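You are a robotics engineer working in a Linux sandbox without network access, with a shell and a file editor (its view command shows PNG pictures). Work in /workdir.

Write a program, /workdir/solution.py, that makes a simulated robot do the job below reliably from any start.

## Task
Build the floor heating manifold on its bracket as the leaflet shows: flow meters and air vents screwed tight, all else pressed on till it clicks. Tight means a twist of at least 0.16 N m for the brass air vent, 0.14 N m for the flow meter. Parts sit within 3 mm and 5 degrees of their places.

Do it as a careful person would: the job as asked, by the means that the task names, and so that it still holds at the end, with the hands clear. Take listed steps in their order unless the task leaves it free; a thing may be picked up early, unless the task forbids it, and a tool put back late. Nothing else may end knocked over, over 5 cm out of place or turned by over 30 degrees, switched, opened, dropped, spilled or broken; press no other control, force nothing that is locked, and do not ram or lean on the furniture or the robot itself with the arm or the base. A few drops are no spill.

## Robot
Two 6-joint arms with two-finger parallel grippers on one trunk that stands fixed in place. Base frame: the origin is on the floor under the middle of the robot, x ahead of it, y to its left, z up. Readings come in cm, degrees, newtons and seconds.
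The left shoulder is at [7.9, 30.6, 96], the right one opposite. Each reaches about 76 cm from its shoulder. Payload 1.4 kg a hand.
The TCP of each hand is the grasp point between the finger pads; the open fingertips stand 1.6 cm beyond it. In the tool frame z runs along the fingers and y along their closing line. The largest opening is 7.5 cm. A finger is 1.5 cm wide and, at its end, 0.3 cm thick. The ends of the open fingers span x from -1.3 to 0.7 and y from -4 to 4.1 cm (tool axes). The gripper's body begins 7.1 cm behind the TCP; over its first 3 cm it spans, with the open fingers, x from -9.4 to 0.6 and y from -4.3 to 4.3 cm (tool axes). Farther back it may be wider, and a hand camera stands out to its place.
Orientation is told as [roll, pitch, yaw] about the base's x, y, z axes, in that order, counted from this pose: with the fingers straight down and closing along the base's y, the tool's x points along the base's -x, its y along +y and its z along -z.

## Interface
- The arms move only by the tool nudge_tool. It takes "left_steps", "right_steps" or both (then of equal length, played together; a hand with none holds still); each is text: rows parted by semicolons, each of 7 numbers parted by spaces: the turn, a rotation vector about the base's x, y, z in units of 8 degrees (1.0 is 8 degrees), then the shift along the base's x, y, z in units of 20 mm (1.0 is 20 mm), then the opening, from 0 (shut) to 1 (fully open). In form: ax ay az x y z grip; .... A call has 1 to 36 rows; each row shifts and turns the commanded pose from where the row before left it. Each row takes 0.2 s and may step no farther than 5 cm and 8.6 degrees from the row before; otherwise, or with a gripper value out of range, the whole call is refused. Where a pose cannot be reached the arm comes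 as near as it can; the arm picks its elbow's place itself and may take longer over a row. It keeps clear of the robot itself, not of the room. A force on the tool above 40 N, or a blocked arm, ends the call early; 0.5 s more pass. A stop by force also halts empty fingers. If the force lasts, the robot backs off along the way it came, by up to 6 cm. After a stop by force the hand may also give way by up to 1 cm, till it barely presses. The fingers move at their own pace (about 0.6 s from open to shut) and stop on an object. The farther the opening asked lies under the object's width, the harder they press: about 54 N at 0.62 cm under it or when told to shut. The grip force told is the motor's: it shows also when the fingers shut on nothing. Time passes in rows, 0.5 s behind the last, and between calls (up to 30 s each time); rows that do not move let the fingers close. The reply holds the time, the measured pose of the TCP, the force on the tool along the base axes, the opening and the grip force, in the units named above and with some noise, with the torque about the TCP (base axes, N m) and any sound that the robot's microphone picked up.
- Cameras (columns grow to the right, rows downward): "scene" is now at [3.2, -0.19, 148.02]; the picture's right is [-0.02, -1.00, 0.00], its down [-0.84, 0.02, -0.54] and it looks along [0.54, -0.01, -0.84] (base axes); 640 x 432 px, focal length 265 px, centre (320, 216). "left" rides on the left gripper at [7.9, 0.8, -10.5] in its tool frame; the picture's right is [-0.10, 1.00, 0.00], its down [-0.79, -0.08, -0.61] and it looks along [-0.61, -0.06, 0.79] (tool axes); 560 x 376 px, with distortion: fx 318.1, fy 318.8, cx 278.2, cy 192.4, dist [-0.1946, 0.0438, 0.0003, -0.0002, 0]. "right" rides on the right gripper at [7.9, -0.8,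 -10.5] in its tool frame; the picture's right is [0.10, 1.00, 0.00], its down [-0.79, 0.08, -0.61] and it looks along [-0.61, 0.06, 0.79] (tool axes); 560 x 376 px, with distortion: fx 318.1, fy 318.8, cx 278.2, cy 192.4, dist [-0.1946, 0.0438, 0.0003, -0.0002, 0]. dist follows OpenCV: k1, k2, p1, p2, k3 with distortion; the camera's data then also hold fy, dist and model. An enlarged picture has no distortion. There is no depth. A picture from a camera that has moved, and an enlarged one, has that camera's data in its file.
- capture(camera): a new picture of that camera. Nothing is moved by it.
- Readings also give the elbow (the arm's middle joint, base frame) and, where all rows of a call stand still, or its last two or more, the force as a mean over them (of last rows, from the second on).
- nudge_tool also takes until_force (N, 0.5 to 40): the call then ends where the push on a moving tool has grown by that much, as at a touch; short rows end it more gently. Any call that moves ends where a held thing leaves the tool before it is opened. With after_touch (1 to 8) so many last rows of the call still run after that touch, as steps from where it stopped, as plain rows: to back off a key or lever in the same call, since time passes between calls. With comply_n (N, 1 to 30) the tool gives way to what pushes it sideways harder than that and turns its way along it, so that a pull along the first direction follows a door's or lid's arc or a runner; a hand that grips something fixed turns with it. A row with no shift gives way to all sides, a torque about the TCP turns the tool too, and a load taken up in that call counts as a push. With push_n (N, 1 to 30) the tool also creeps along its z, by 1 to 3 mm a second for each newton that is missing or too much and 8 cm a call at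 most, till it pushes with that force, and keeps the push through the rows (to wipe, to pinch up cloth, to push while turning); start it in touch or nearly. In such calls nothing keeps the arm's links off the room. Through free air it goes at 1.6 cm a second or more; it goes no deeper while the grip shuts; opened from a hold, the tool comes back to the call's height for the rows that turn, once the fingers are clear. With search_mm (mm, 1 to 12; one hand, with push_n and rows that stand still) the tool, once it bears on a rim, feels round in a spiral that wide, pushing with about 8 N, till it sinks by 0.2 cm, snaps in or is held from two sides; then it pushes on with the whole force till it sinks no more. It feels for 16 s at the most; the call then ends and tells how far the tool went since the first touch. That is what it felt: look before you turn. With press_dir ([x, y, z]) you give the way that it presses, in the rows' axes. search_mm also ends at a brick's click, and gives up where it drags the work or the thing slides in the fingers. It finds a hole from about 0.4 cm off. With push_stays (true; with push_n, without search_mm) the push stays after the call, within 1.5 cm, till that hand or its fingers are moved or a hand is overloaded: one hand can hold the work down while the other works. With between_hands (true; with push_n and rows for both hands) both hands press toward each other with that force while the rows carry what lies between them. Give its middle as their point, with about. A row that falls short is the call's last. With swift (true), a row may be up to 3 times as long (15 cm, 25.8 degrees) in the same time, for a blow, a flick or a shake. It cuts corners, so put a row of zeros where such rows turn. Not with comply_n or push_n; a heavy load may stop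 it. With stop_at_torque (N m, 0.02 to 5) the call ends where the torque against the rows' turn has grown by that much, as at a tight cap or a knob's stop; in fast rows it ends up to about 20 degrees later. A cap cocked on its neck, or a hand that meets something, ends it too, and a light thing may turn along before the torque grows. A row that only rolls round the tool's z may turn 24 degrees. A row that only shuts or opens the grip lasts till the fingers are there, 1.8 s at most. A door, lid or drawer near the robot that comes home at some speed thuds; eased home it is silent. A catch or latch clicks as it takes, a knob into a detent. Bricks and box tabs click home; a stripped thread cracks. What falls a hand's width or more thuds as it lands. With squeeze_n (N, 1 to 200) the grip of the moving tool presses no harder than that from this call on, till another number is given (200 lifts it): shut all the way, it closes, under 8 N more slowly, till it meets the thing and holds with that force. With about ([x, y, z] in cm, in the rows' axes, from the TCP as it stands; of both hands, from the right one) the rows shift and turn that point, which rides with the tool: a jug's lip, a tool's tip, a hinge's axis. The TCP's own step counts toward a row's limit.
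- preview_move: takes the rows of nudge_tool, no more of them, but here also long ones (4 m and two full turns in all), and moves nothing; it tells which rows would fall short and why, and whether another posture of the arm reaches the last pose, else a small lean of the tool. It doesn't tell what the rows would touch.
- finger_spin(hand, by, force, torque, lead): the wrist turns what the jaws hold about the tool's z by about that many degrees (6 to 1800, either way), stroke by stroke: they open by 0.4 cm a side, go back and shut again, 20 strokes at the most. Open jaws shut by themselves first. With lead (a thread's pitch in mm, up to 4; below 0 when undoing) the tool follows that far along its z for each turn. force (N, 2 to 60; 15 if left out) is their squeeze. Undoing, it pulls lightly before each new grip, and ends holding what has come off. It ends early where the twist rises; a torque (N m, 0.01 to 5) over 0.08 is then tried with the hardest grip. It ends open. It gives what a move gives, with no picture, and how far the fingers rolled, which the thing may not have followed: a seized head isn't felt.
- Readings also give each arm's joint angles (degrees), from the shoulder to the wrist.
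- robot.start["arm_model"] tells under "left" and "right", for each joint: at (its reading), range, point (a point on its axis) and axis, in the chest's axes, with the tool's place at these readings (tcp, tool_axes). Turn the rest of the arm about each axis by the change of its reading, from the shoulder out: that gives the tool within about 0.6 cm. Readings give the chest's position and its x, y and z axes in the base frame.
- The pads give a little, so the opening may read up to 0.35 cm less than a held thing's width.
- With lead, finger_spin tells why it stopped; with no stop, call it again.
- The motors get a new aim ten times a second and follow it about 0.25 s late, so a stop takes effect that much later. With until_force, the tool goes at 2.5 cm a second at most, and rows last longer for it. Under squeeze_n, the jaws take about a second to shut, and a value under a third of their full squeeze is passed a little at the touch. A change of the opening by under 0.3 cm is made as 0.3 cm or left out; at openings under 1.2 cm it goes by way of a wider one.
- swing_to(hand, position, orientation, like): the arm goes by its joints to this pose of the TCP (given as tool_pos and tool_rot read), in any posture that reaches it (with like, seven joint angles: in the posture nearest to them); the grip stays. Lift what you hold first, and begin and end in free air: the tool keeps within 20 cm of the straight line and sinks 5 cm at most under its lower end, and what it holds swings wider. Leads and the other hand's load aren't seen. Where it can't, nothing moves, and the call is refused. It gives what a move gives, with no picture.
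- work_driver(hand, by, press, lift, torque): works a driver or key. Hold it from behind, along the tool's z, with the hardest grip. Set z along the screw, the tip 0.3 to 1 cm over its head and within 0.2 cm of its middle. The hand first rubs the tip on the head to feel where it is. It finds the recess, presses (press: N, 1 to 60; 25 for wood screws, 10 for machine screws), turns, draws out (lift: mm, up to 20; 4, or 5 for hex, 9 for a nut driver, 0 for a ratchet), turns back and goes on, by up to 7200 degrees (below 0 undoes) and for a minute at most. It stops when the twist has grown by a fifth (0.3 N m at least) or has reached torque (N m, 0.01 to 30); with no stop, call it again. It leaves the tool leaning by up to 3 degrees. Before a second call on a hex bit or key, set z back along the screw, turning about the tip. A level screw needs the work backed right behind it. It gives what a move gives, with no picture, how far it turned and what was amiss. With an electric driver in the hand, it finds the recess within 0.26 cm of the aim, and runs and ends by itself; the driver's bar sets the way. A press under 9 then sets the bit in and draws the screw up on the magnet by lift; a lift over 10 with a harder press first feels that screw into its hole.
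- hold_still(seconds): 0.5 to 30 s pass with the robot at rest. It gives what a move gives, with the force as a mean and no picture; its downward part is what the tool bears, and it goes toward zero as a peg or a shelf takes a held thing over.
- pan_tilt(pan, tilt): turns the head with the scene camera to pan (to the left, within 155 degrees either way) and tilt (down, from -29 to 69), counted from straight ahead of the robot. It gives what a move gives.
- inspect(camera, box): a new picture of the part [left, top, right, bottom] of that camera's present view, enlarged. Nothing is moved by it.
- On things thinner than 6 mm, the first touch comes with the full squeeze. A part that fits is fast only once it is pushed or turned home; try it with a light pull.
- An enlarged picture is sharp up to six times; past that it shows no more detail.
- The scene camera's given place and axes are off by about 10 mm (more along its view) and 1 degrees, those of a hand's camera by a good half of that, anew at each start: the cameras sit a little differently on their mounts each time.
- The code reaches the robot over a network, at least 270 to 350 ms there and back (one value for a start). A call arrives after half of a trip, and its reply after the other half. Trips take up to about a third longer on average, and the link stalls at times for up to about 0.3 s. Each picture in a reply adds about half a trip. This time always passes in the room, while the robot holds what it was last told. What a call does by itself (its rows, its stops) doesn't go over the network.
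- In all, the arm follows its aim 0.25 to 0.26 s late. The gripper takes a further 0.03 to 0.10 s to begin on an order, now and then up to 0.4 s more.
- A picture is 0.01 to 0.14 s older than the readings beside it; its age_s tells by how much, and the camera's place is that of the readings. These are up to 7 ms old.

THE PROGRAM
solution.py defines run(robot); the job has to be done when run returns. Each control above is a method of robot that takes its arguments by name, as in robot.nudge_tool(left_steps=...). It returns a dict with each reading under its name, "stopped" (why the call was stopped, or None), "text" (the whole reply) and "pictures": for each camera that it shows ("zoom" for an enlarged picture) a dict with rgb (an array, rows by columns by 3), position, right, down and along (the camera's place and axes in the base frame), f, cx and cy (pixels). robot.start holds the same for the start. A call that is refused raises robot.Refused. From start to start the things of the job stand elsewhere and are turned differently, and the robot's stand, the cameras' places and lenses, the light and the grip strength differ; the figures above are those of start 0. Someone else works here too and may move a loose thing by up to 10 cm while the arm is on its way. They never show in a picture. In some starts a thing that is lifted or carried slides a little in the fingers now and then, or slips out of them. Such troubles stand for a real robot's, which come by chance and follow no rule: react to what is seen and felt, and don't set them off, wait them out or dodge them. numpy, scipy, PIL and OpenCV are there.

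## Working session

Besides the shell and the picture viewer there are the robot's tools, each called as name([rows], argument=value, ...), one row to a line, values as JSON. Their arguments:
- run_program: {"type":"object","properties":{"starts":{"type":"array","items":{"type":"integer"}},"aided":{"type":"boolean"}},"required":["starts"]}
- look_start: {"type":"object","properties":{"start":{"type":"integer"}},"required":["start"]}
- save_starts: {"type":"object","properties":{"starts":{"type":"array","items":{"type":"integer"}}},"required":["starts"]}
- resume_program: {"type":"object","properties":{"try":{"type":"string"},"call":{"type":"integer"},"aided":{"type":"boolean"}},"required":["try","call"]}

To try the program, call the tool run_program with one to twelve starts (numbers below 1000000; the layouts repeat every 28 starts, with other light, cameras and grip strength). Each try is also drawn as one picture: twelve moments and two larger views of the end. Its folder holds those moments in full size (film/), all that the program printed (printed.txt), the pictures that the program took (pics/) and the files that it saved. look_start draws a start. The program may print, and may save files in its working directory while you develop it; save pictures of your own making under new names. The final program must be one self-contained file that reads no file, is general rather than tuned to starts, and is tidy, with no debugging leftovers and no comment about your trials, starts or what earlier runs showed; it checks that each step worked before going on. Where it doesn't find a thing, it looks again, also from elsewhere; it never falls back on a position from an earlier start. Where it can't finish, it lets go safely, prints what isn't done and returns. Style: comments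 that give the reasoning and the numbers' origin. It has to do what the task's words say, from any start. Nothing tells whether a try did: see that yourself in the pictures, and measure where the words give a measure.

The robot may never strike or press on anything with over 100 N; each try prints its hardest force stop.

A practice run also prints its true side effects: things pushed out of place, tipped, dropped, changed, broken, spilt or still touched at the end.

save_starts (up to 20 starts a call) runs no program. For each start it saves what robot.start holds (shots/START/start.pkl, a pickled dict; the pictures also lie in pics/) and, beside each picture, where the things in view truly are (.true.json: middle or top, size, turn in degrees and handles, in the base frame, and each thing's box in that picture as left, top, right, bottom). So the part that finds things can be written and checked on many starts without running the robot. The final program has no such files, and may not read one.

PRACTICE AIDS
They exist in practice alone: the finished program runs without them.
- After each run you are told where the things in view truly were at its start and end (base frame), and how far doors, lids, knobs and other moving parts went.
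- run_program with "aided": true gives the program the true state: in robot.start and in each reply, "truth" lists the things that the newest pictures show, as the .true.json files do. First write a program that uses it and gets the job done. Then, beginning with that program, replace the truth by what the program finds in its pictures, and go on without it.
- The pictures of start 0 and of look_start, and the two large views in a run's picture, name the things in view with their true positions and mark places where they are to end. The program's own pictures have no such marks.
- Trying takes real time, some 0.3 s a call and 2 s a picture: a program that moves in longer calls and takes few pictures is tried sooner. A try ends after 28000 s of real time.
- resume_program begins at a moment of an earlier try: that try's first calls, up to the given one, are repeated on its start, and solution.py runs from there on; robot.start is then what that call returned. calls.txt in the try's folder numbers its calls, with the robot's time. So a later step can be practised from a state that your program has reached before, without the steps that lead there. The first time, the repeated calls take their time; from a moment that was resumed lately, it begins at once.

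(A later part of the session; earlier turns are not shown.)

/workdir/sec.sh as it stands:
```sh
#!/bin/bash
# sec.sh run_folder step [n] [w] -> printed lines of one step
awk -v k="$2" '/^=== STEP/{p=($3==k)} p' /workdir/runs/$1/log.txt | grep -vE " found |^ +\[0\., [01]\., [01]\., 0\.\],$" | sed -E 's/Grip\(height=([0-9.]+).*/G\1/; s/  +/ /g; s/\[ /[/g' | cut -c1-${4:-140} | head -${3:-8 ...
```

```bash
cd /workdir; ./sec.sh 051_start56 2 30 150 | head -30; echo ...; ./sec.sh 051_start56 4 70 170
```

```text
=== STEP 2 flow meter left socket
[87 213] plan 0.82 right flow meter [69.22 -34.81] 0.0 (3.0, 0.5, 1.6) 55 -7.5 60.0 -15.0
[90 226] thing flow meter 0.98 22 [0.43 5.7 -0. -0.02 -0.01 -0. ]
[92 230] thing flow meter 0.22 9 [-0. 0.01 0. -0. 0. -0. ]
flow meter, left socket: the flow meter is not where it was
[99 241] gone flow meter 0.07 [69.63 -29.12]
[99 241] gone flow meter 0.07 [69.79 -28.84]
[99 241] candidate flow meter 0.77 [69.95 -35.19 77.74] 1.88
[101 252] hand 0.84 153 [0.09 0.33 0.09 0.31 -0.1 -0.01]
[101 252] examined flow meter 0.56 0.74 [69.16 -34.79 78.68] 1.39 [(np.float64(0.56), 1), (np.float64(0.17), 47), (np.float64(0.31), 12), (np.float64(
[101 252] candidate flow meter 0.33 [66.66 -23.45 77.25] 54.1
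[103 257] hand 0.78 895 [-0.07 0.01 -0.18 0.15 -0.15 -0.06]
[103 257] examined flow meter 0.04 0.19 [65.34 -23.99 77.42] 43.22 [(np.float64(0.02), 39), (np.float64(0.04), 43), (np.float64(0.03), 81), (np.float6
[103 257] candidate flow meter 0.3 [67.75 -28.19 77.1 ] 50.21
[105 262] hand 0.8 341 [-0.03 -0.01 0.01 -0.1 0.06 0.09]
[105 262] examined flow meter 0.02 0.12 [64.66 -26.65 79.74] 63.5 [(np.float64(0.02), 64)]
[105 262] candidate flow meter 0.29 [58.08 -23.04 77.27] 43.74
[107 267] hand 0.75 790 [-0.05 0.11 -0.14 0.23 -0.02 -0.02]
[107 267] examined flow meter 0.03 0.13 [58.89 -22.72 77.25] 34.82 [(np.float64(0.01), 72), (np.float64(0.03), 35)]
[107 267] plan 1.07 right flow meter [69.23 -34.81] 1.39 (4.3, 0.5, 1.6) 55 -7.5 60.0 -15.0
[109 275] hand 0.93 32 [-0.1 0.13 0.07 0.2 0.01 0.07]
[109 275] thing flow meter 0.93 73 [-0.13 -0.18 -0.08 0.32 1.48 -0. ]
[111 279] hand 0.0 0 [0. 0. 0. 0. 0. 0.]
[111 279] thing flow meter 0.91 100 [0.05 0.01 -0. 0.03 -0.6 0. ]
[113 282] hand 0.0 0 [0. 0. 0. 0. 0. 0.]
[113 282] thing flow meter 0.87 166 [0.04 0.01 0. 0.21 0.08 0. ]
[114 285] width 1.5
[118 296] held 0.4 0.79 SLID [0.24 0.01 -0.13 -0.28 0.1 0.45]
[118 296] hand 0.79 591 [0.05 -0.11 -0.27 -0.02 -0. -0.03]
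[118 296] off [-0.05 -0.31 -0.25 -0.01 0.53 -0.3 ]
...
=== STEP 4 flow meter right socket
flow meter, right socket: no flow meter is in sight
[334 751] occupant flow meter 0.03 [-0.16 -0.01 0.04 0.05 2.91 0. ]
[335 751] occupant flow meter 0.02 [-0.4 0.09 0.21 1.32 5.25 0. ]
[336 751] occupant flow meter 0.06 [-0.07 0.09 0.24 2.14 -2.37 -0. ]
[339 751] candidate flow meter 0.3 [58.12 -23.01 77.35] 40.38
[341 764] hand 0.74 808 [-0.02 0.06 0.01 0.04 -0.25 -0.08]
[341 764] examined flow meter 0.03 0.1 [58.19 -22.93 77.74] 37.22 [(np.float64(0.01), 67), (np.float64(0.01), 54), (np.float64(0.03), 37), (np.float64(0.01), 75)]
[341 764] candidate flow meter 0.32 [70.39 -24.35 77.59] 37.35
[343 768] hand 0.76 623 [-0.05 0. 0.02 -0.06 -0.08 -0.03]
[343 768] examined flow meter 0 0 [70.39 -24.35 77.59] 37.35 []
[343 768] candidate flow meter 0.31 [66.54 -23.45 77.14] 49.25
[345 772] hand 0.78 888 [0.04 -0.06 -0.07 0.02 -0.03 -0.08]
[345 772] examined flow meter 0.05 0.29 [68.86 -24.05 73.94] 56.85 [(np.float64(0.05), 57), (np.float64(0.04), 72), (np.float64(0.04), 48), (np.float64(0.02), 47), (np.fl
[345 772] candidate flow meter 0.1 [44.68 3.54 75.77] 132.68
[345 772] candidate flow meter 0.05 [68.03 -28.07 77.31] 37.78
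[345 772] candidate flow meter 0.04 [66.97 -39.9 77.37] 71.73
[345 772] candidate flow meter 0.0 [44.8 3.67 77.39] 34.66
[345 772] candidate flow meter 0.0 [44.86 3.72 77.59] 25.42
[348 782] hand 0.64 461 [0.19 -0.18 0.09 -0.17 -0.22 -0.28]
[348 782] candidate flow meter 0.38 [81.04 11.37 76.76] 70.43
[348 782] candidate flow meter 0.33 [50.84 43.96 77.54] 15.63
[350 790] hand 0.0 0 [0. 0. 0. 0. 0. 0.]
[350 790] examined flow meter 0.02 0.09 [51.02 45.03 73.9 ] 74.32 [(np.float64(0.02), 43), (np.float64(0.01), 145), (np.float64(0.02), 74), (np.float64(0.01), 56), (np.fl
[350 790] candidate flow meter 0.0 [45.43 7.3 77.61] 57.3
[353 801] hand 0.77 1323 [-0.04 -0.16 0.1 -0.04 -0.07 -0.07]
[353 801] candidate flow meter 0.53 [69.97 -21.09 76.09] 99.43
[355 807] hand 0.78 720 [-0.03 0.21 -0. 0.13 -0.17 0.18]
[355 807] examined flow meter 0.32 0.53 [70.93 -20.55 75.1 ] 97.13 [(np.float64(0.25), 95), (np.float64(0.32), 97), (np.float64(0.13), 57), (np.float64(0.08), 81), (np.fl
flow meter, right socket: no hand can bring the flow meter to its place
[357 832] occupant flow meter 0.04 [-0.14 -0. 0.1 -0.6 0.49 0. ]
[358 832] occupant flow meter 0.02 [-0.38 0.1 0.2 1.79 4.96 -0. ]
[359 832] occupant flow meter 0.05 [-0.09 0.08 0.25 1.54 -1.83 -0. ]
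[362 832] candidate flow meter 0.26 [57.86 -22.95 77.42] 48.62
[364 846] hand 0.74 792 [-0.01 -0.07 -0.05 -0.07 -0.05 -0.16]
[364 846] examined flow meter 0.04 0.12 [59.23 -22.25 76.49] 40.24 [(np.float64(0.02), 73), (np.float64(0.04), 40)]
[364 846] candidate flow meter 0.3 [66.59 -23.49 77.19] 57.06
[366 850] hand 0.78 893 [-0.02 0.17 -0.09 -0.01 -0.01 0.23]
[366 850] examined flow meter 0.07 0.3 [64.42 -21.96 79.14] 53.52 [(np.float64(0.07), 54), (np.float64(0.02), 55), (np.float64(0.05), 40), (np.float64(0.03), 67), (np.flo
[366 850] candidate flow meter 0.29 [67.74 -28.34 77.17] 47.91
[368 856] hand 0.79 343 [-0. 0. -0.01 -0.09 0.13 0.08]
[368 856] examined flow meter 0 0 [67.74 -28.34 77.17] 47.91 []
[368 856] candidate flow meter 0.15 [70.77 -24.55 77.65] 39.92
[368 856] candidate flow meter 0.17 [44.55 3.3 77.58] 19.41
[368 856] candidate flow meter 0.11 [55.7 29.82 77.42] 45.17
[368 856] candidate flow meter 0.12 [70.27 -23.99 77.92] 39.47
[368 856] candidate flow meter 0.1 [44.64 3.45 75.72] 132.62
[368 856] candidate flow meter 0.04 [66.99 -39.91 77.4 ] 69.71
[368 856] candidate flow meter 0.0 [44.8 3.66 77.4 ] 34.53
[371 866] hand 0.65 451 [0.02 -0.05 0.02 0.05 -0.02 -0.06]
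[371 866] candidate flow meter 0.42 [81.26 11.14 76.7 ] 72.81
[371 866] candidate flow meter 0.34 [83.81 10.19 77.21] 53.49
[371 866] candidate flow meter 0.28 [50.86 44.12 77.69] 21.13
[373 873] hand 0.0 0 [0. 0. 0. 0. 0. 0.]
[373 873] examined flow meter 0.02 0.14 [50.24 43.05 78.42] 30.44 [(np.float64(0.02), 30), (np.float64(0.01), 145), (np.float64(0.01), 79), (np.float64(0.01), 47), (np.fl
[376 884] hand 0.76 1309 [0.04 -0.15 0.08 -0.02 -0.1 -0.16]
[376 884] candidate flow meter 0.54 [70. -21.07 76.07] 99.49
[378 891] hand 0.79 729 [-0.02 0.18 -0.03 0.14 -0.17 0.18]
[378 891] examined flow meter 0.3 0.51 [70.94 -20.55 75.12] 97.35 [(np.float64(0.25), 96), (np.float64(0.3), 97), (np.float64(0.1), 57), (np.float64(0.07), 77), (np.float
flow meter, right socket: no hand can bring the flow meter to its place
FAILED 4 flow meter 172 s [62.5, -6.5] t0 z85.8
CHECKPOINT 4 379
=== STEP 4 flow meter right socket
flow meter, right socket: no hand can bring the flow meter to its place
[590 1415] occupant flow meter 0.04 [-0.06 -0.02 0. -0.34 0.89 -0. ]
[593 1415] candidate flow meter 0.49 [57.98 -23. 77.46] 43.39
[595 1428] hand 0.75 755 [0.04 -0.06 0.06 -0.1 0.02 -0.14]
[595 1428] examined flow meter 0.0 0.0 [59.9 -25.24 75.11] 52.6 [(np.float64(0.0), 53)]
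[595 1428] candidate flow meter 0.36 [66.56 -23.5 77.21] 55.57
[597 1432] hand 0.8 582 [-0. -0.07 0.01 0.01 -0.19 -0.05]
```

```bash
cd /workdir; cat src/55_survey.py; cat src/50_cell.py
```

```text
# ---------------------------------------------------------------- finding what is on the table

# For each kind of thing, their number, and how high its origin stands above the table as delivered: on the bars'
# rest, or sunk in the drilled block. The plainest to see come first.
KIT = {'blue bar': (1, RIBS), 'red bar': (1, RIBS), 'block': (1, 0), 'blue thermometer': (1, 0.2), 'red thermometer': (1, 0.2),
       'valve head': (3, 0), 'air vent': (2, 1.4), 'collar': (3, 0), 'flow meter': (3, 1.4)}
SURE, LIKELY, FAINT = 0.5, 0.38, 0.2            # merits: things in plain view have 0.5 to 0.9, chance fits up to 0.45
ZONES = ((52, 24, TABLE), (52, -5, TABLE), (52, -34, TABLE))    # the middles of three pictures that cover the table


class Surveyor(Cell):
    """Finds things with the head's camera, and makes sure of the doubtful ones with a hand's."""

    def head_shot(self, point, width):
        """An enlarged picture round a point, about so many cm wide there."""
        box = self.scene.box_round(carry(inv(self.head), point), width)
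        return Shot(View(self.robot.inspect(camera='scene', box=box)['pictures']['zoom']), self.head, self.cast)

    def find_bracket(self):
        """The bracket on the level table is the datum: the head camera's pose is corrected to agree with it."""
        shape = SHAPES['bracket']
        rests = [centred(shape, rot([0, 0, yaw]), (TABLE + shape.heart()[2]) * UP) for yaw in range(-40, 41, 4)]
        for pan, y in ((-5, 0), (-5, 25), (-5, -25), (15, 30), (-25, -30)):
            self.robot.pan_tilt(pan=pan, tilt=55)
            self.scene = View(self.robot.capture(camera='scene')['pictures']['scene'])
            self.head, self.cast = self.scene.read, self.scene.rgb.reshape(-1, 3).mean(0)      # a room is grey on the whole
            shot = self.head_shot([55, y, TABLE], 62)
            found = shot.best(shape, shot.sweep(shape, rests), 3, [0.6, 0.6, 0.6, 0.5, 0.5, 3])
            self.note('bracket', [f[0] for f in found])
            if found and found[0][0] > LIKELY:
                break
        else:
            raise Trouble('the bracket is not in sight')
        _, seen = self.head_shot(shape.middle(found[0][1]), 40).judge(shape, found[0][1], [1, 1, 1, 0.7, 0.7, 1])
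        bracket = Thing('bracket', flat([*seen[:2, 3], TABLE], yaw_of(seen)))
        bracket.fixed = True
        self.head = bracket.pose @ inv(seen) @ self.head
        self.things, self.first_shots = [bracket], None
        return bracket.pose

    def occupant(self, name, seat, heights):
        """The part that stands in this seat at one of these heights, or None."""
        shape = SHAPES[name]
        shot = self.head_shot(shape.middle(seat), 44 if shape.large() else 22)
        shot.explain([thing for thing in self.things if thing.fixed], masked=False)
        merit, T = max((shot.judge(shape, lifted(seat, height), [0.15, 0.15, 0.3, 3, 3, 1]) for height in heights),
                       key=lambda found: found[0])
        self.note('occupant', name, merit, gap(T, seat))
        return Thing(name, T) if merit > LIKELY else None

    def missing(self, name):
        return KIT[name][0] - sum(thing.name == name for thing in self.things)

    def candidates(self, shots, name, rests, sigma):
        """Where things of this kind may be that are not known yet, as (merit, name, pose, shot), the best first."""
        shape, count = SHAPES[name], 2 * self.missing(name) + 4
        found = [(merit, name, T, shot) for shot in shots
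                 for merit, T in shot.explain(self.things).best(shape, shot.sweep(shape, rests), count, sigma)]
        return sorted(found, key=lambda candidate: -candidate[0])

    def vacant(self, thing):
        """Whether no known thing is where this one seems to be. Parts may stand in the slabs or seem to."""
        others = [other for other in self.things if thing.shape.slab or not other.shape.slab]
        points = carry(thing.pose, thing.shape.hull() / 2) if thing.shape.slab else thing.middle()[None]
        return room(points, others) > 0.3

    def find_upright(self, shots, name, level):
        """Adds the things of a kind that plainly stand as they were delivered."""
        shape = SHAPES[name]
        yaws = range(-45, 46, 3) if shape.slab else range(30, 151, 3) if shape.large() else [0]
        rests = [centred(shape, rot([0, 0, yaw]), (TABLE + KIT[name][1] + shape.heart()[2]) * UP) for yaw in yaws]
        for merit, _, T, _ in self.candidates(shots, name, rests, [0.3, 0.3, 0.05, 0.3, 0.3, 2]):
            thing = Thing(name, flat([*T[:2, 3], TABLE + KIT[name][1]], yaw_of(T)), level)
            if merit > (SURE if shape.large() else LIKELY) and self.missing(name) and self.vacant(thing):
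                self.things.append(thing)
                self.note('found', name, merit, T[:2, 3], yaw_of(T))

    def go_to_see(self, thing):
        """Takes a hand to where its camera sees the most of a thing. Gives that arm, or None if there is no such place."""
        views = []
        for arm, turn, tilt, distance in product(self.arms.values(), range(-50, 51, 25), (5, 20, 35), (10, 14, 19)):
            ahead = thing.middle() - arm.chain.points[0]
            R = attitude(np.degrees(np.arctan2(ahead[1], ahead[0])) + turn, tilt)
            T = pose(thing.middle() - distance * R @ arm.mount[:3, 2], R)
            if ease(arm, T) > 5 and self.clearance(arm, T, width=OPENING) > 2.5:
                covers = self.covers(arm, T, thing, OPENING)
                seen = Trace(arm.first_view, thing.shape, inv(T @ arm.mount) @ thing.pose, covers).votes.sum()
                views.append((seen * (1 - 0.002 * abs(turn)), arm, T))
        _, arm, T = max(views, key=lambda view: view[0], default=(0, None, None))
        if arm:
            self.make_way_for(arm)
            arm.opening = OPENING
            self.travel(arm, T)
        return arm

    def hand_shot(self, thing):
        """A shot of a thing from close by, with the camera's colours matched to the head's on the bare table."""
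        arm = self.go_to_see(thing)
        if arm is None:
            return None
        view, q = arm.look()
        self.locate_hand(arm, view, q)
        camera = arm.pose_at(q) @ arm.mount
        shot = Shot(view, camera, self.cast, [Thing('fingers', arm.pose_at(q), shape=finger_shape(arm.width()))])
        table = shot.explain(self.things).colour_at(self.bare)
        if table is not None:
            shot.colours = colour_maps(view, self.cast * table / self.green)
        return shot

    def examine(self, far, name, T):
        """One picture tells neither how far off a part is nor which way it points: a hand's adds that, or refutes it."""
        shape = SHAPES[name]
        near = self.hand_shot(Thing(name, T))
        if near is None:
            return
        heart, ticks = carry(T, shape.heart()), np.arange(-3, 4) * 0.3
        sideways = lattice(ticks, ticks)
        along = np.arange(-4, 4.1, 0.35)[:, None] * unit(heart - far.camera[:3, 3])
        along = (lattice(ticks[1:-1], ticks[1:-1])[:, None] + along).reshape(-1, 3)
        guesses = []
        for R in attitudes(shape):
            for first, P in far.guesses(shape, [centred(shape, R, heart)], sideways):
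                guesses += [(first * second, Q) for second, Q in near.guesses(shape, [P], along)]
        found = [(merit * far.judge(shape, P, [0.3, 0.3, 0, 1, 1, 1])[0], merit, P)
                 for merit, P in near.best(shape, guesses, 8, [0.3, 0.3, 0.6, 6, 6, 6], alike=6)]
        both, merit, T = max(found, key=lambda fit: fit[0], default=(0, 0, T))
        self.note('examined', name, both, merit, shape.middle(T), lean_of(T), [(round(f[0], 2), round(lean_of(f[2]))) for f in found])
        thing = Thing(name, T if shape.large() else spun(T))
        if merit > LIKELY - 0.05 and self.vacant(thing):
            # It must rest on something: what is left of a gap or an overlap is the cameras' error.
            over = room(carry(T, shape.hull()), [other for other in self.obstacles() if other.shape.slab])
            thing.pose = lifted(thing.pose, -over * (abs(over) < 0.6))
            self.things.append(thing)

    def search(self, shots):
        """Looks for the missing parts in these shots, however they lie, and examines the likeliest places."""
        found, tried = [], []
        for name in filter(self.missing, KIT):
            shape = SHAPES[name]
            rests = [centred(shape, R, (TABLE + (5 if shape.large() else 2.5)) * UP) for R in attitudes(shape)]
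            found += [] if shape.slab else self.candidates(shots, name, rests, [0.3, 0.3, 0.3, 6, 6, 6])
        for _, name, T, shot in sorted(found, key=lambda candidate: -candidate[0]):
            places = [place for kind, place in tried if kind == name]
            if self.missing(name) and len(places) < 3 + self.missing(name) and all(
                    norm(SHAPES[name].middle(T) - place) > 2.5 for place in places):
                merit, T = shot.explain(self.things).judge(SHAPES[name], T, [0.1, 0.1, 0, 1, 1, 1])
                self.note('candidate', name, merit, SHAPES[name].middle(T), lean_of(T))
                if merit > SURE and SHAPES[name].large():       # its length tells how far off it is
                    self.things.append(Thing(name, T))
                elif merit > FAINT:
                    tried.append((name, SHAPES[name].middle(T)))
                    self.examine(shot, name, T)

    def survey(self, wanted=None):
        """Drops the loose things that are no longer seen where they were, and finds all that are missing. If that
        leaves no part of the wanted kind, the hands look over the table too."""
        for arm in self.arms.values():
            self.park(arm)
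        shots, first = [self.head_shot(zone, 58) for zone in ZONES], self.first_shots is None
        for thing in [thing for thing in self.things if thing.name in KIT and not (thing.fixed or thing.caught)]:
            shot = max(shots, key=lambda shot: shot.margin(thing.middle()))
            shot.explain([other for other in self.things if other is not thing], masked=False)
            merit, T = shot.judge(thing.shape, thing.pose, [0.25, 0.25, 0, 1, 1, 1])
            if merit < (SURE if thing.shape.large() else LIKELY):
                self.things.remove(thing)
                self.note('gone', thing.name, merit, thing.pose[:2, 3])
            elif thing.level:
                thing.pose = flat([*T[:2, 3], thing.pose[2, 3]], yaw_of(T))
        for name in filter(self.missing, KIT):
            if first or SHAPES[name].large():
                self.find_upright(shots, name, level=first or SHAPES[name].slab)
        bars = self.named('blue bar') + self.named('red bar')
        if first and len(bars) == 2:            # their rest lies under them, for the most part hidden
            self.things.append(Thing('rest', flat([*(bars[0].pose + bars[1].pose)[:2, 3] / 2, TABLE], yaw_of(bars[0].pose))))
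        spots = lattice(*map(np.arange, *REACH)) + TABLE * UP
        bare = np.max([shot.explain(self.things).bare(spots) for shot in shots], axis=0) > 0.5
        self.bare, self.leeway = spots[bare], cKDTree(spots[~bare]).query(spots[bare])[0]
        self.green = shots[1].colour_at(self.bare)
        for shot, earlier in zip(shots, self.first_shots or ()):
            shot.discount(earlier)
        self.search(shots)
        self.first_shots = self.first_shots or [shot.explain(self.things) for shot in shots]
        for zone in ZONES:
            if wanted and not self.named(wanted):
                self.search(list(filter(None, [self.hand_shot(Thing(wanted, pose(zone) @ pose([5, 0, 3])))])))


# ---------------------------------------------------------------- the robot at its table

TABLE_TOP, TRUNK = Thing('table', flat([55, 0, TABLE])), Thing('trunk', pose())
PARKED = {'left': pose([28, 44, 100], attitude(30, 10)), 'right': pose([25, -48, 100], attitude(-40, 10))}


class Cell:
    """The arms and the known things: what the hands' cameras tell of them, and moves that keep clear."""

    def __init__(self, robot):
        self.robot, self.things = robot, []
        self.arms = {side: Arm(robot, side) for side in ('left', 'right')}

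    def note(self, *words):
        pass

    def named(self, name, fixed=False):
        return [thing for thing in self.things if thing.name == name and thing.fixed == fixed]

    def obstacles(self, *but):
        return [TABLE_TOP, TRUNK] + [thing for thing in self.things if thing not in but]

    # ---- the hands' cameras

    def covers(self, arm, T, but, width=None):
        """All that may hide a thing from the camera of a hand at T."""
        to_camera = inv(T @ arm.mount)
        covers = [(finger_shape(width or arm.width()), inv(arm.mount), 0.1)]
        if arm.held and arm.held is not but:
            covers.append((arm.held.shape, inv(arm.mount) @ arm.hold, 0.1))
        return covers + [(thing.shape, to_camera @ thing.pose, 0.0 if thing.fixed or thing.shape.slab else 0.1)
                         for thing in self.things if thing not in (but, arm.held)]

    def see_hand(self, arm, view, q, give=0.0):
        """The hand's true pose by the fixed things in its picture, and its covariance; None if they don't show.
        give is how far (cm) contact may have bent the arm."""
        T, sigma = arm.pose_at(q), np.hypot(1.5 * arm.doubt(q), give * np.array([1, 1, 1, 3, 3, 3]))
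        sights = [Sight(view, thing.shape, lambda x, P=thing.pose: inv(nudged(T, x) @ arm.mount) @ P,
                        lambda x, thing=thing: self.covers(arm, nudged(T, x), thing))
                  for thing in self.things if thing.fixed and thing is not arm.held]
        fit = Fit(sights, sigma)
        self.note('  hand', fit.support, fit.count, fit.x)
        return (nudged(T, fit.x), fit.cov) if fit.support > 0.38 and fit.count > 60 else None

    def locate_hand(self, arm, view, q):
        """Learns the pose of a hand in free air."""
        seen = self.see_hand(arm, view, q)
        if seen:
            arm.learn(q, seen[0], 4 * seen[1] + np.diag([0.02, 0.02, 0.02, 0.05, 0.05, 0.05]) ** 2)

    def fit_thing(self, arm, view, q, thing, P, play):
        """Fits a loose thing, up to play off pose P, together with the hand. Gives the fit and the thing's pose."""
        T, middle, free = arm.pose_at(q), thing.shape.middle(P), 0.01 if thing.level else min(play, 0.5)
        fit = Fit([Sight(view, thing.shape, lambda x: inv(nudged(T, x[:6]) @ arm.mount) @ nudged(P, x[6:], middle),
                         self.covers(arm, T, thing))],
                  np.r_[1.5 * arm.doubt(q), play, play, free, 10 * free, 10 * free, 3 * play if thing.shape.large() else 10 * free])
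        return fit, nudged(P, fit.x[6:], middle)

    def locate_thing(self, arm, view, q, thing, play):
        """Learns where a loose thing is. It should be within play of its noted place, but may have been moved, and
        then some of its edges still fit there: so it is always sought farther off too. If its height is known, that
        tells the hand's."""
        if not thing.level:
            self.locate_hand(arm, view, q)
        if room(thing.pose[None, :3, 3], [other for other in self.things if other.fixed]) < -0.1:
            play /= 4                           # it stands in a hole
        fit, fitted = self.fit_thing(arm, view, q, thing, thing.pose, play)
        for wider in (3 * play, 7 * play):
            rival = self.fit_thing(arm, view, q, thing, self.fit_thing(arm, view, q, thing, thing.pose, wider)[1], play)
            if rival[0].support > fit.support + 0.03:
                fit, fitted = rival
        self.note('  thing', thing.name, fit.support, fit.count, gap(fitted, thing.pose))
        if fit.support < 0.45 or fit.count < 20:
            raise Trouble('the %s is not where it was' % thing.name)
        T = nudged(arm.pose_at(q), fit.x[:6])
        if thing.level:
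            arm.learn(q, T, 4 * fit.cov[:6, :6] + np.diag([0.05, 0.05, 0.03, 0.2, 0.2, 0.2]) ** 2)
        seen = arm.pose_at(q) @ inv(T) @ fitted
        thing.pose = pose(seen[:3, 3], fitted[:3, :3]) if thing.level else seen

    def check_hold(self, arm, view, q):
        """The fingers hide a part's flanks, which tell its distance and its lean. So its pose in them is measured anew
        only where that fits plainly better, and the more so if it seems to have pivoted."""
        hold = arm.hold
        sights = [Sight(view, arm.held.shape, lambda x: inv(arm.mount) @ nudged(hold, x, TOE),
                        self.covers(arm, arm.pose_at(q), arm.held))]
        stays = Fit(sights, [0.02, 0.02, 0.02, 0.2, 0.2, 0.2], search=False)
        fits = [(0.06, Fit(sights, [0.2, 0.05, 0.2, 1, 0.3, 1])), (0.15, Fit(sights, [0.2, 0.05, 0.2, 1, 3, 1]))]
        if max(fit.support for _, fit in fits) < 0.55:
            fits.append((0.2, Fit(sights, [0.5, 0.05, 0.5, 2, 10, 2])))
        handicap, slid = max(fits, key=lambda pair: pair[1].support - pair[0])
        moved = slid.support > max(stays.support + handicap, 0.45)
        self.note('  held', stays.support, slid.support, 'SLID' if moved else '', slid.x)
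        arm.hold = nudged(hold, slid.x if moved else stays.x * [0, 1, 0, 1, 0, 1], TOE)

    def calibrate_mount(self, arm):
        """The fingers show where the camera truly sits on the hand."""
        fit = Fit([Sight(arm.first_view, finger_shape(arm.width()), lambda x: nudged(inv(arm.mount), x))], [0.5] * 3 + [0.6] * 3)
        arm.mount = inv(nudged(inv(arm.mount), fit.x))
        self.note('mount', fit.support, fit.x)

    def calibrate(self, arm, bracket):
        """Three looks at the bracket in differing postures tell most of the arm's errors."""
        side = 1 if arm.side == 'left' else -1
        for x, y, z, azimuth, tilt in ((-8, 10, 17, 30, 35), (-3, 9, 16, 65, 52), (2, 2, 17, 5, 55)):
            self.travel(arm, bracket @ pose([x, side * y, z], attitude(-side * azimuth, tilt)))
            self.locate_hand(arm, *arm.look())

    # ---- moves that keep clear

    def clearance(self, arm, T, but=None, width=None):
        """How far the hand at T and what it holds stay from everything else."""
        points = list(hand_points(arm, width or (arm.width() if arm.held else arm.opening)))
        if arm.held:
            points.append(carry(arm.hold, arm.held.shape.hull()))
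        things = self.obstacles(arm.held, but)
        return min(room(carry(T, np.vstack(points)), things), wrist_room(arm, T, things))

    def standoff(self, arm, T, but=None):
        """A pose some 5 cm from T with a clear way to it: back along the fingers, or as much steeper as is needed."""
        def free(share):
            way = share * UP - (1 - share) * T[:3, 2]
            poses = [pose(length * unit(way)) @ T for length in (2.5, 4, 5.5)]
            return min(ease(arm, poses[-1]) / 2, 1.2, *(self.clearance(arm, P, but) for P in poses)), poses[-1]

        return max(map(free, (0, 0.25, 0.5, 0.75)), key=lambda option: option[0])[1]

    def raised(self, arm, T, height):
        """T at this height at least, drawn back toward the shoulder as far as reach demands."""
        back = unit(np.r_[arm.chain.points[0, :2] - T[:2, 3], 0])
        for pull in range(12):
            higher = pose(pull * back + max(height - T[2, 3], 0) * UP) @ T
            if ease(arm, higher) > 3:
                return higher
        return T

    def route(self, arm, goal):
        """Joint angles for rows to the goal that rise on the way as far as is needed to pass 2 cm clear of everything."""
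        start, end = arm.pose_at(arm.goal), arm.within_reach(goal)
        margin = min(2.0, self.clearance(arm, start) - 0.1, self.clearance(arm, goal) - 0.1)
        for height in min(start[2, 3], goal[2, 3]) + np.array([0, 1.5, 3, 4.5, 6, 8, 10, 13, 16, 20]):
            stops = [arm.goal] + [arm.within_reach(self.raised(arm, T, height)) for T in (start, goal) if T[2, 3] < height] + [end]
            legs = list(zip(stops, stops[1:]))
            if all(self.clearance(arm, arm.pose_at(q)) > margin for a, b in legs for q in arm.swing(a, b, 1.5)):
                break
        return [q for a, b in legs for q in arm.swing(a, b, 2.5 if arm.held else 4.0)]

    def travel(self, arm, goal, rest=3):
        arm.move(self.route(arm, goal), rest)

    def park(self, arm):
        try:
            if norm(gap(arm.pose_at(arm.goal), PARKED[arm.side])[:3]) > 5:
                self.travel(arm, PARKED[arm.side], rest=0)
        except Trouble:
            # If its own body is in the way, the robot can find a way round; but that heeds nothing on the table.
            if arm.held or room(arm.here()[None, :3, 3], [TABLE_TOP] + self.things, 12) < 12:
                raise
            arm.jump(arm.within_reach(PARKED[arm.side]))

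    def make_way_for(self, arm):
        for other in self.arms.values():
            if other is not arm:
                self.park(other)
```

```bash
cd /workdir; cat pk.py; grep -n "found" runs/051_start56/log.txt | head -20; ls runs/051_start56/pics | sed -n 1,60p | tr '\n' ' '; sed -n 86,101p runs/051_start56/calls.txt | cut -c1-220
```

```text
"""pk.py run_folder cols scale call... : montage of the pictures taken by these calls (hand pictures turned upright)"""
import sys,glob,re,numpy as np,cv2
from PIL import Image
def picmap(run):
    calls=[int(l.split()[0]) for l in open(f'/workdir/runs/{run}/calls.txt') if re.search(r' (capture|inspect)\b',l)]
    files=[f for f in sorted(glob.glob(f'/workdir/runs/{run}/pics/*.png'),key=lambda f:int(f.split('/')[-1].split('_')[0])) if not f.split('/')[-1].startswith('000')]
    return dict(zip(calls[-len(files):],files))
if __name__=='__main__':
    run,cols,scale=sys.argv[1],int(sys.argv[2]),float(sys.argv[3]);m=picmap(run);ims=[]
    for a in sys.argv[4:]:
        r=run
        if ':' in a: r,a=a.split(':');m=picmap(r)
        f=m[int(a)];im=np.array(Image.open(f).convert('RGB'))
        if 'left' in f or 'right' in f: im=im[::-1,::-1]
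        im=cv2.resize(np.clip(im*1.25,0,255).astype(np.uint8),None,fx=scale,fy=scale,interpolation=cv2.INTER_AREA if scale<1 else cv2.INTER_CUBIC)
        cv2.putText(im,a,(4,16),0,.55,(255,255,0),2);ims.append(im)
    h=max(i.shape[0] for i in ims);w=max(i.shape[1] for i in ims)
    M=np.zeros((h*((len(ims)+cols-1)//cols),w*cols,3),np.uint8)
    for k,i in enumerate(ims): M[k//cols*h:k//cols*h+i.shape[0],k%cols*w:k%cols*w+i.shape[1]]=i
    Image.fromarray(M).save('/workdir/tmp/m.png')
10:[23 47] found blue bar 0.77 [53.42 20.8 ] 113.54
11:[23 47] found red bar 0.74 [50.22 28.13] 113.51
12:[23 47] found block 0.85 [ 62.98 -34.15] -5.85
13:[23 47] found blue thermometer 0.87 [ 56.14 -39.48] 0.0
14:[23 47] found red thermometer 0.85 [ 57.35 -27.56] -0.0
15:[23 47] found valve head 0.83 [ 48.19 -35.36] -0.0
16:[23 47] found valve head 0.78 [ 45.08 -45.1 ] 0.0
17:[23 47] found valve head 0.74 [ 45.8  -21.37] -0.0
18:[23 47] found air vent 0.78 [ 62.58 -40.14] 0.0
19:[23 47] found air vent 0.78 [ 63.82 -28.19] 0.0
20:[23 47] found collar 0.86 [42.29 -7.94] -0.0
21:[23 47] found collar 0.85 [45.8  4.3] -0.0
22:[23 47] found collar 0.81 [ 45.62 -14.94] 0.0
23:[23 47] found flow meter 0.71 [ 69.22 -34.81] 0.0
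24:[23 47] found flow meter 0.71 [ 69.79 -28.84] -0.0
25:[23 47] found flow meter 0.68 [ 68.6  -40.78] -0.0
000_left.json 000_left.png 000_right.json 000_right.png 000_scene.json 000_scene.png 005_scene.json 005_scene.png 006_zoom.json 006_zoom.png 007_zoom.json 007_zoom.png 010_left.json 010_left.png 012_left.json 012_left.png 015_left.json 015_left.png 019_right.json 019_right.png 022_right.json 022_right.png 025_right.json 025_right.png 028_zoom.json 028_zoom.png 029_zoom.json 029_zoom.png 030_zoom.json 030_zoom.png 033_left.json 033_left.png 035_left.json 035_left.png 038_zoom.json 038_zoom.png 047_left.json 047_left.png 049_left.json 049_left.png 053_left.json 053_left.png 069_left.json 069_left.png 072_left.json 072_left.png 074_left.json 074_left.png 076_zoom.json 076_zoom.png 084_left.json 084_left.png 088_left.json 088_left.png 091_left.json 091_left.png 094_left.json 094_left.png 109_left.json 109_left.png 86 212.7 s nudge_tool
87 213.0 s capture
88 221.4 s nudge_tool
89 226.4 s nudge_tool
90 226.8 s capture
91 230.2 s nudge_tool
92 230.6 s capture
93 232.1 s nudge_tool
94 233.4 s nudge_tool
95 235.8 s nudge_tool
96 240.7 s nudge_tool
97 241.0 s inspect
98 241.7 s inspect
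99 242.3 s inspect
100 251.9 s nudge_tool
101 252.3 s capture
```

```bash
cd /workdir; python pk.py 051_start56 2 1 90 92 99 101; ls runs/051_start56/
```

```text
blob_05d0e2c7cf6e.npy
blob_1a4ae27c0c89.npy
blob_2aac33daf19f.npy
blob_3227d0a87625.npy
blob_3f6e8baa81ee.npy
blob_6b7c8bfad38c.npy
blob_72ec4b344932.npy
blob_78e5d18f1603.npy
blob_9dda7e314f86.npy
blob_b41ea7982ad0.npy
blob_c0f6208fec26.npy
blob_fc8a428bdde3.npy
calls.txt
ck_0.pkl
ck_1.pkl
ck_2.pkl
ck_3.pkl
ck_4.pkl
ck_5.pkl
ck_6.pkl
ck_prep.pkl
film
film.png
log.txt
looks.pkl
pics
printed.txt
sends.pkl
solution.py
```

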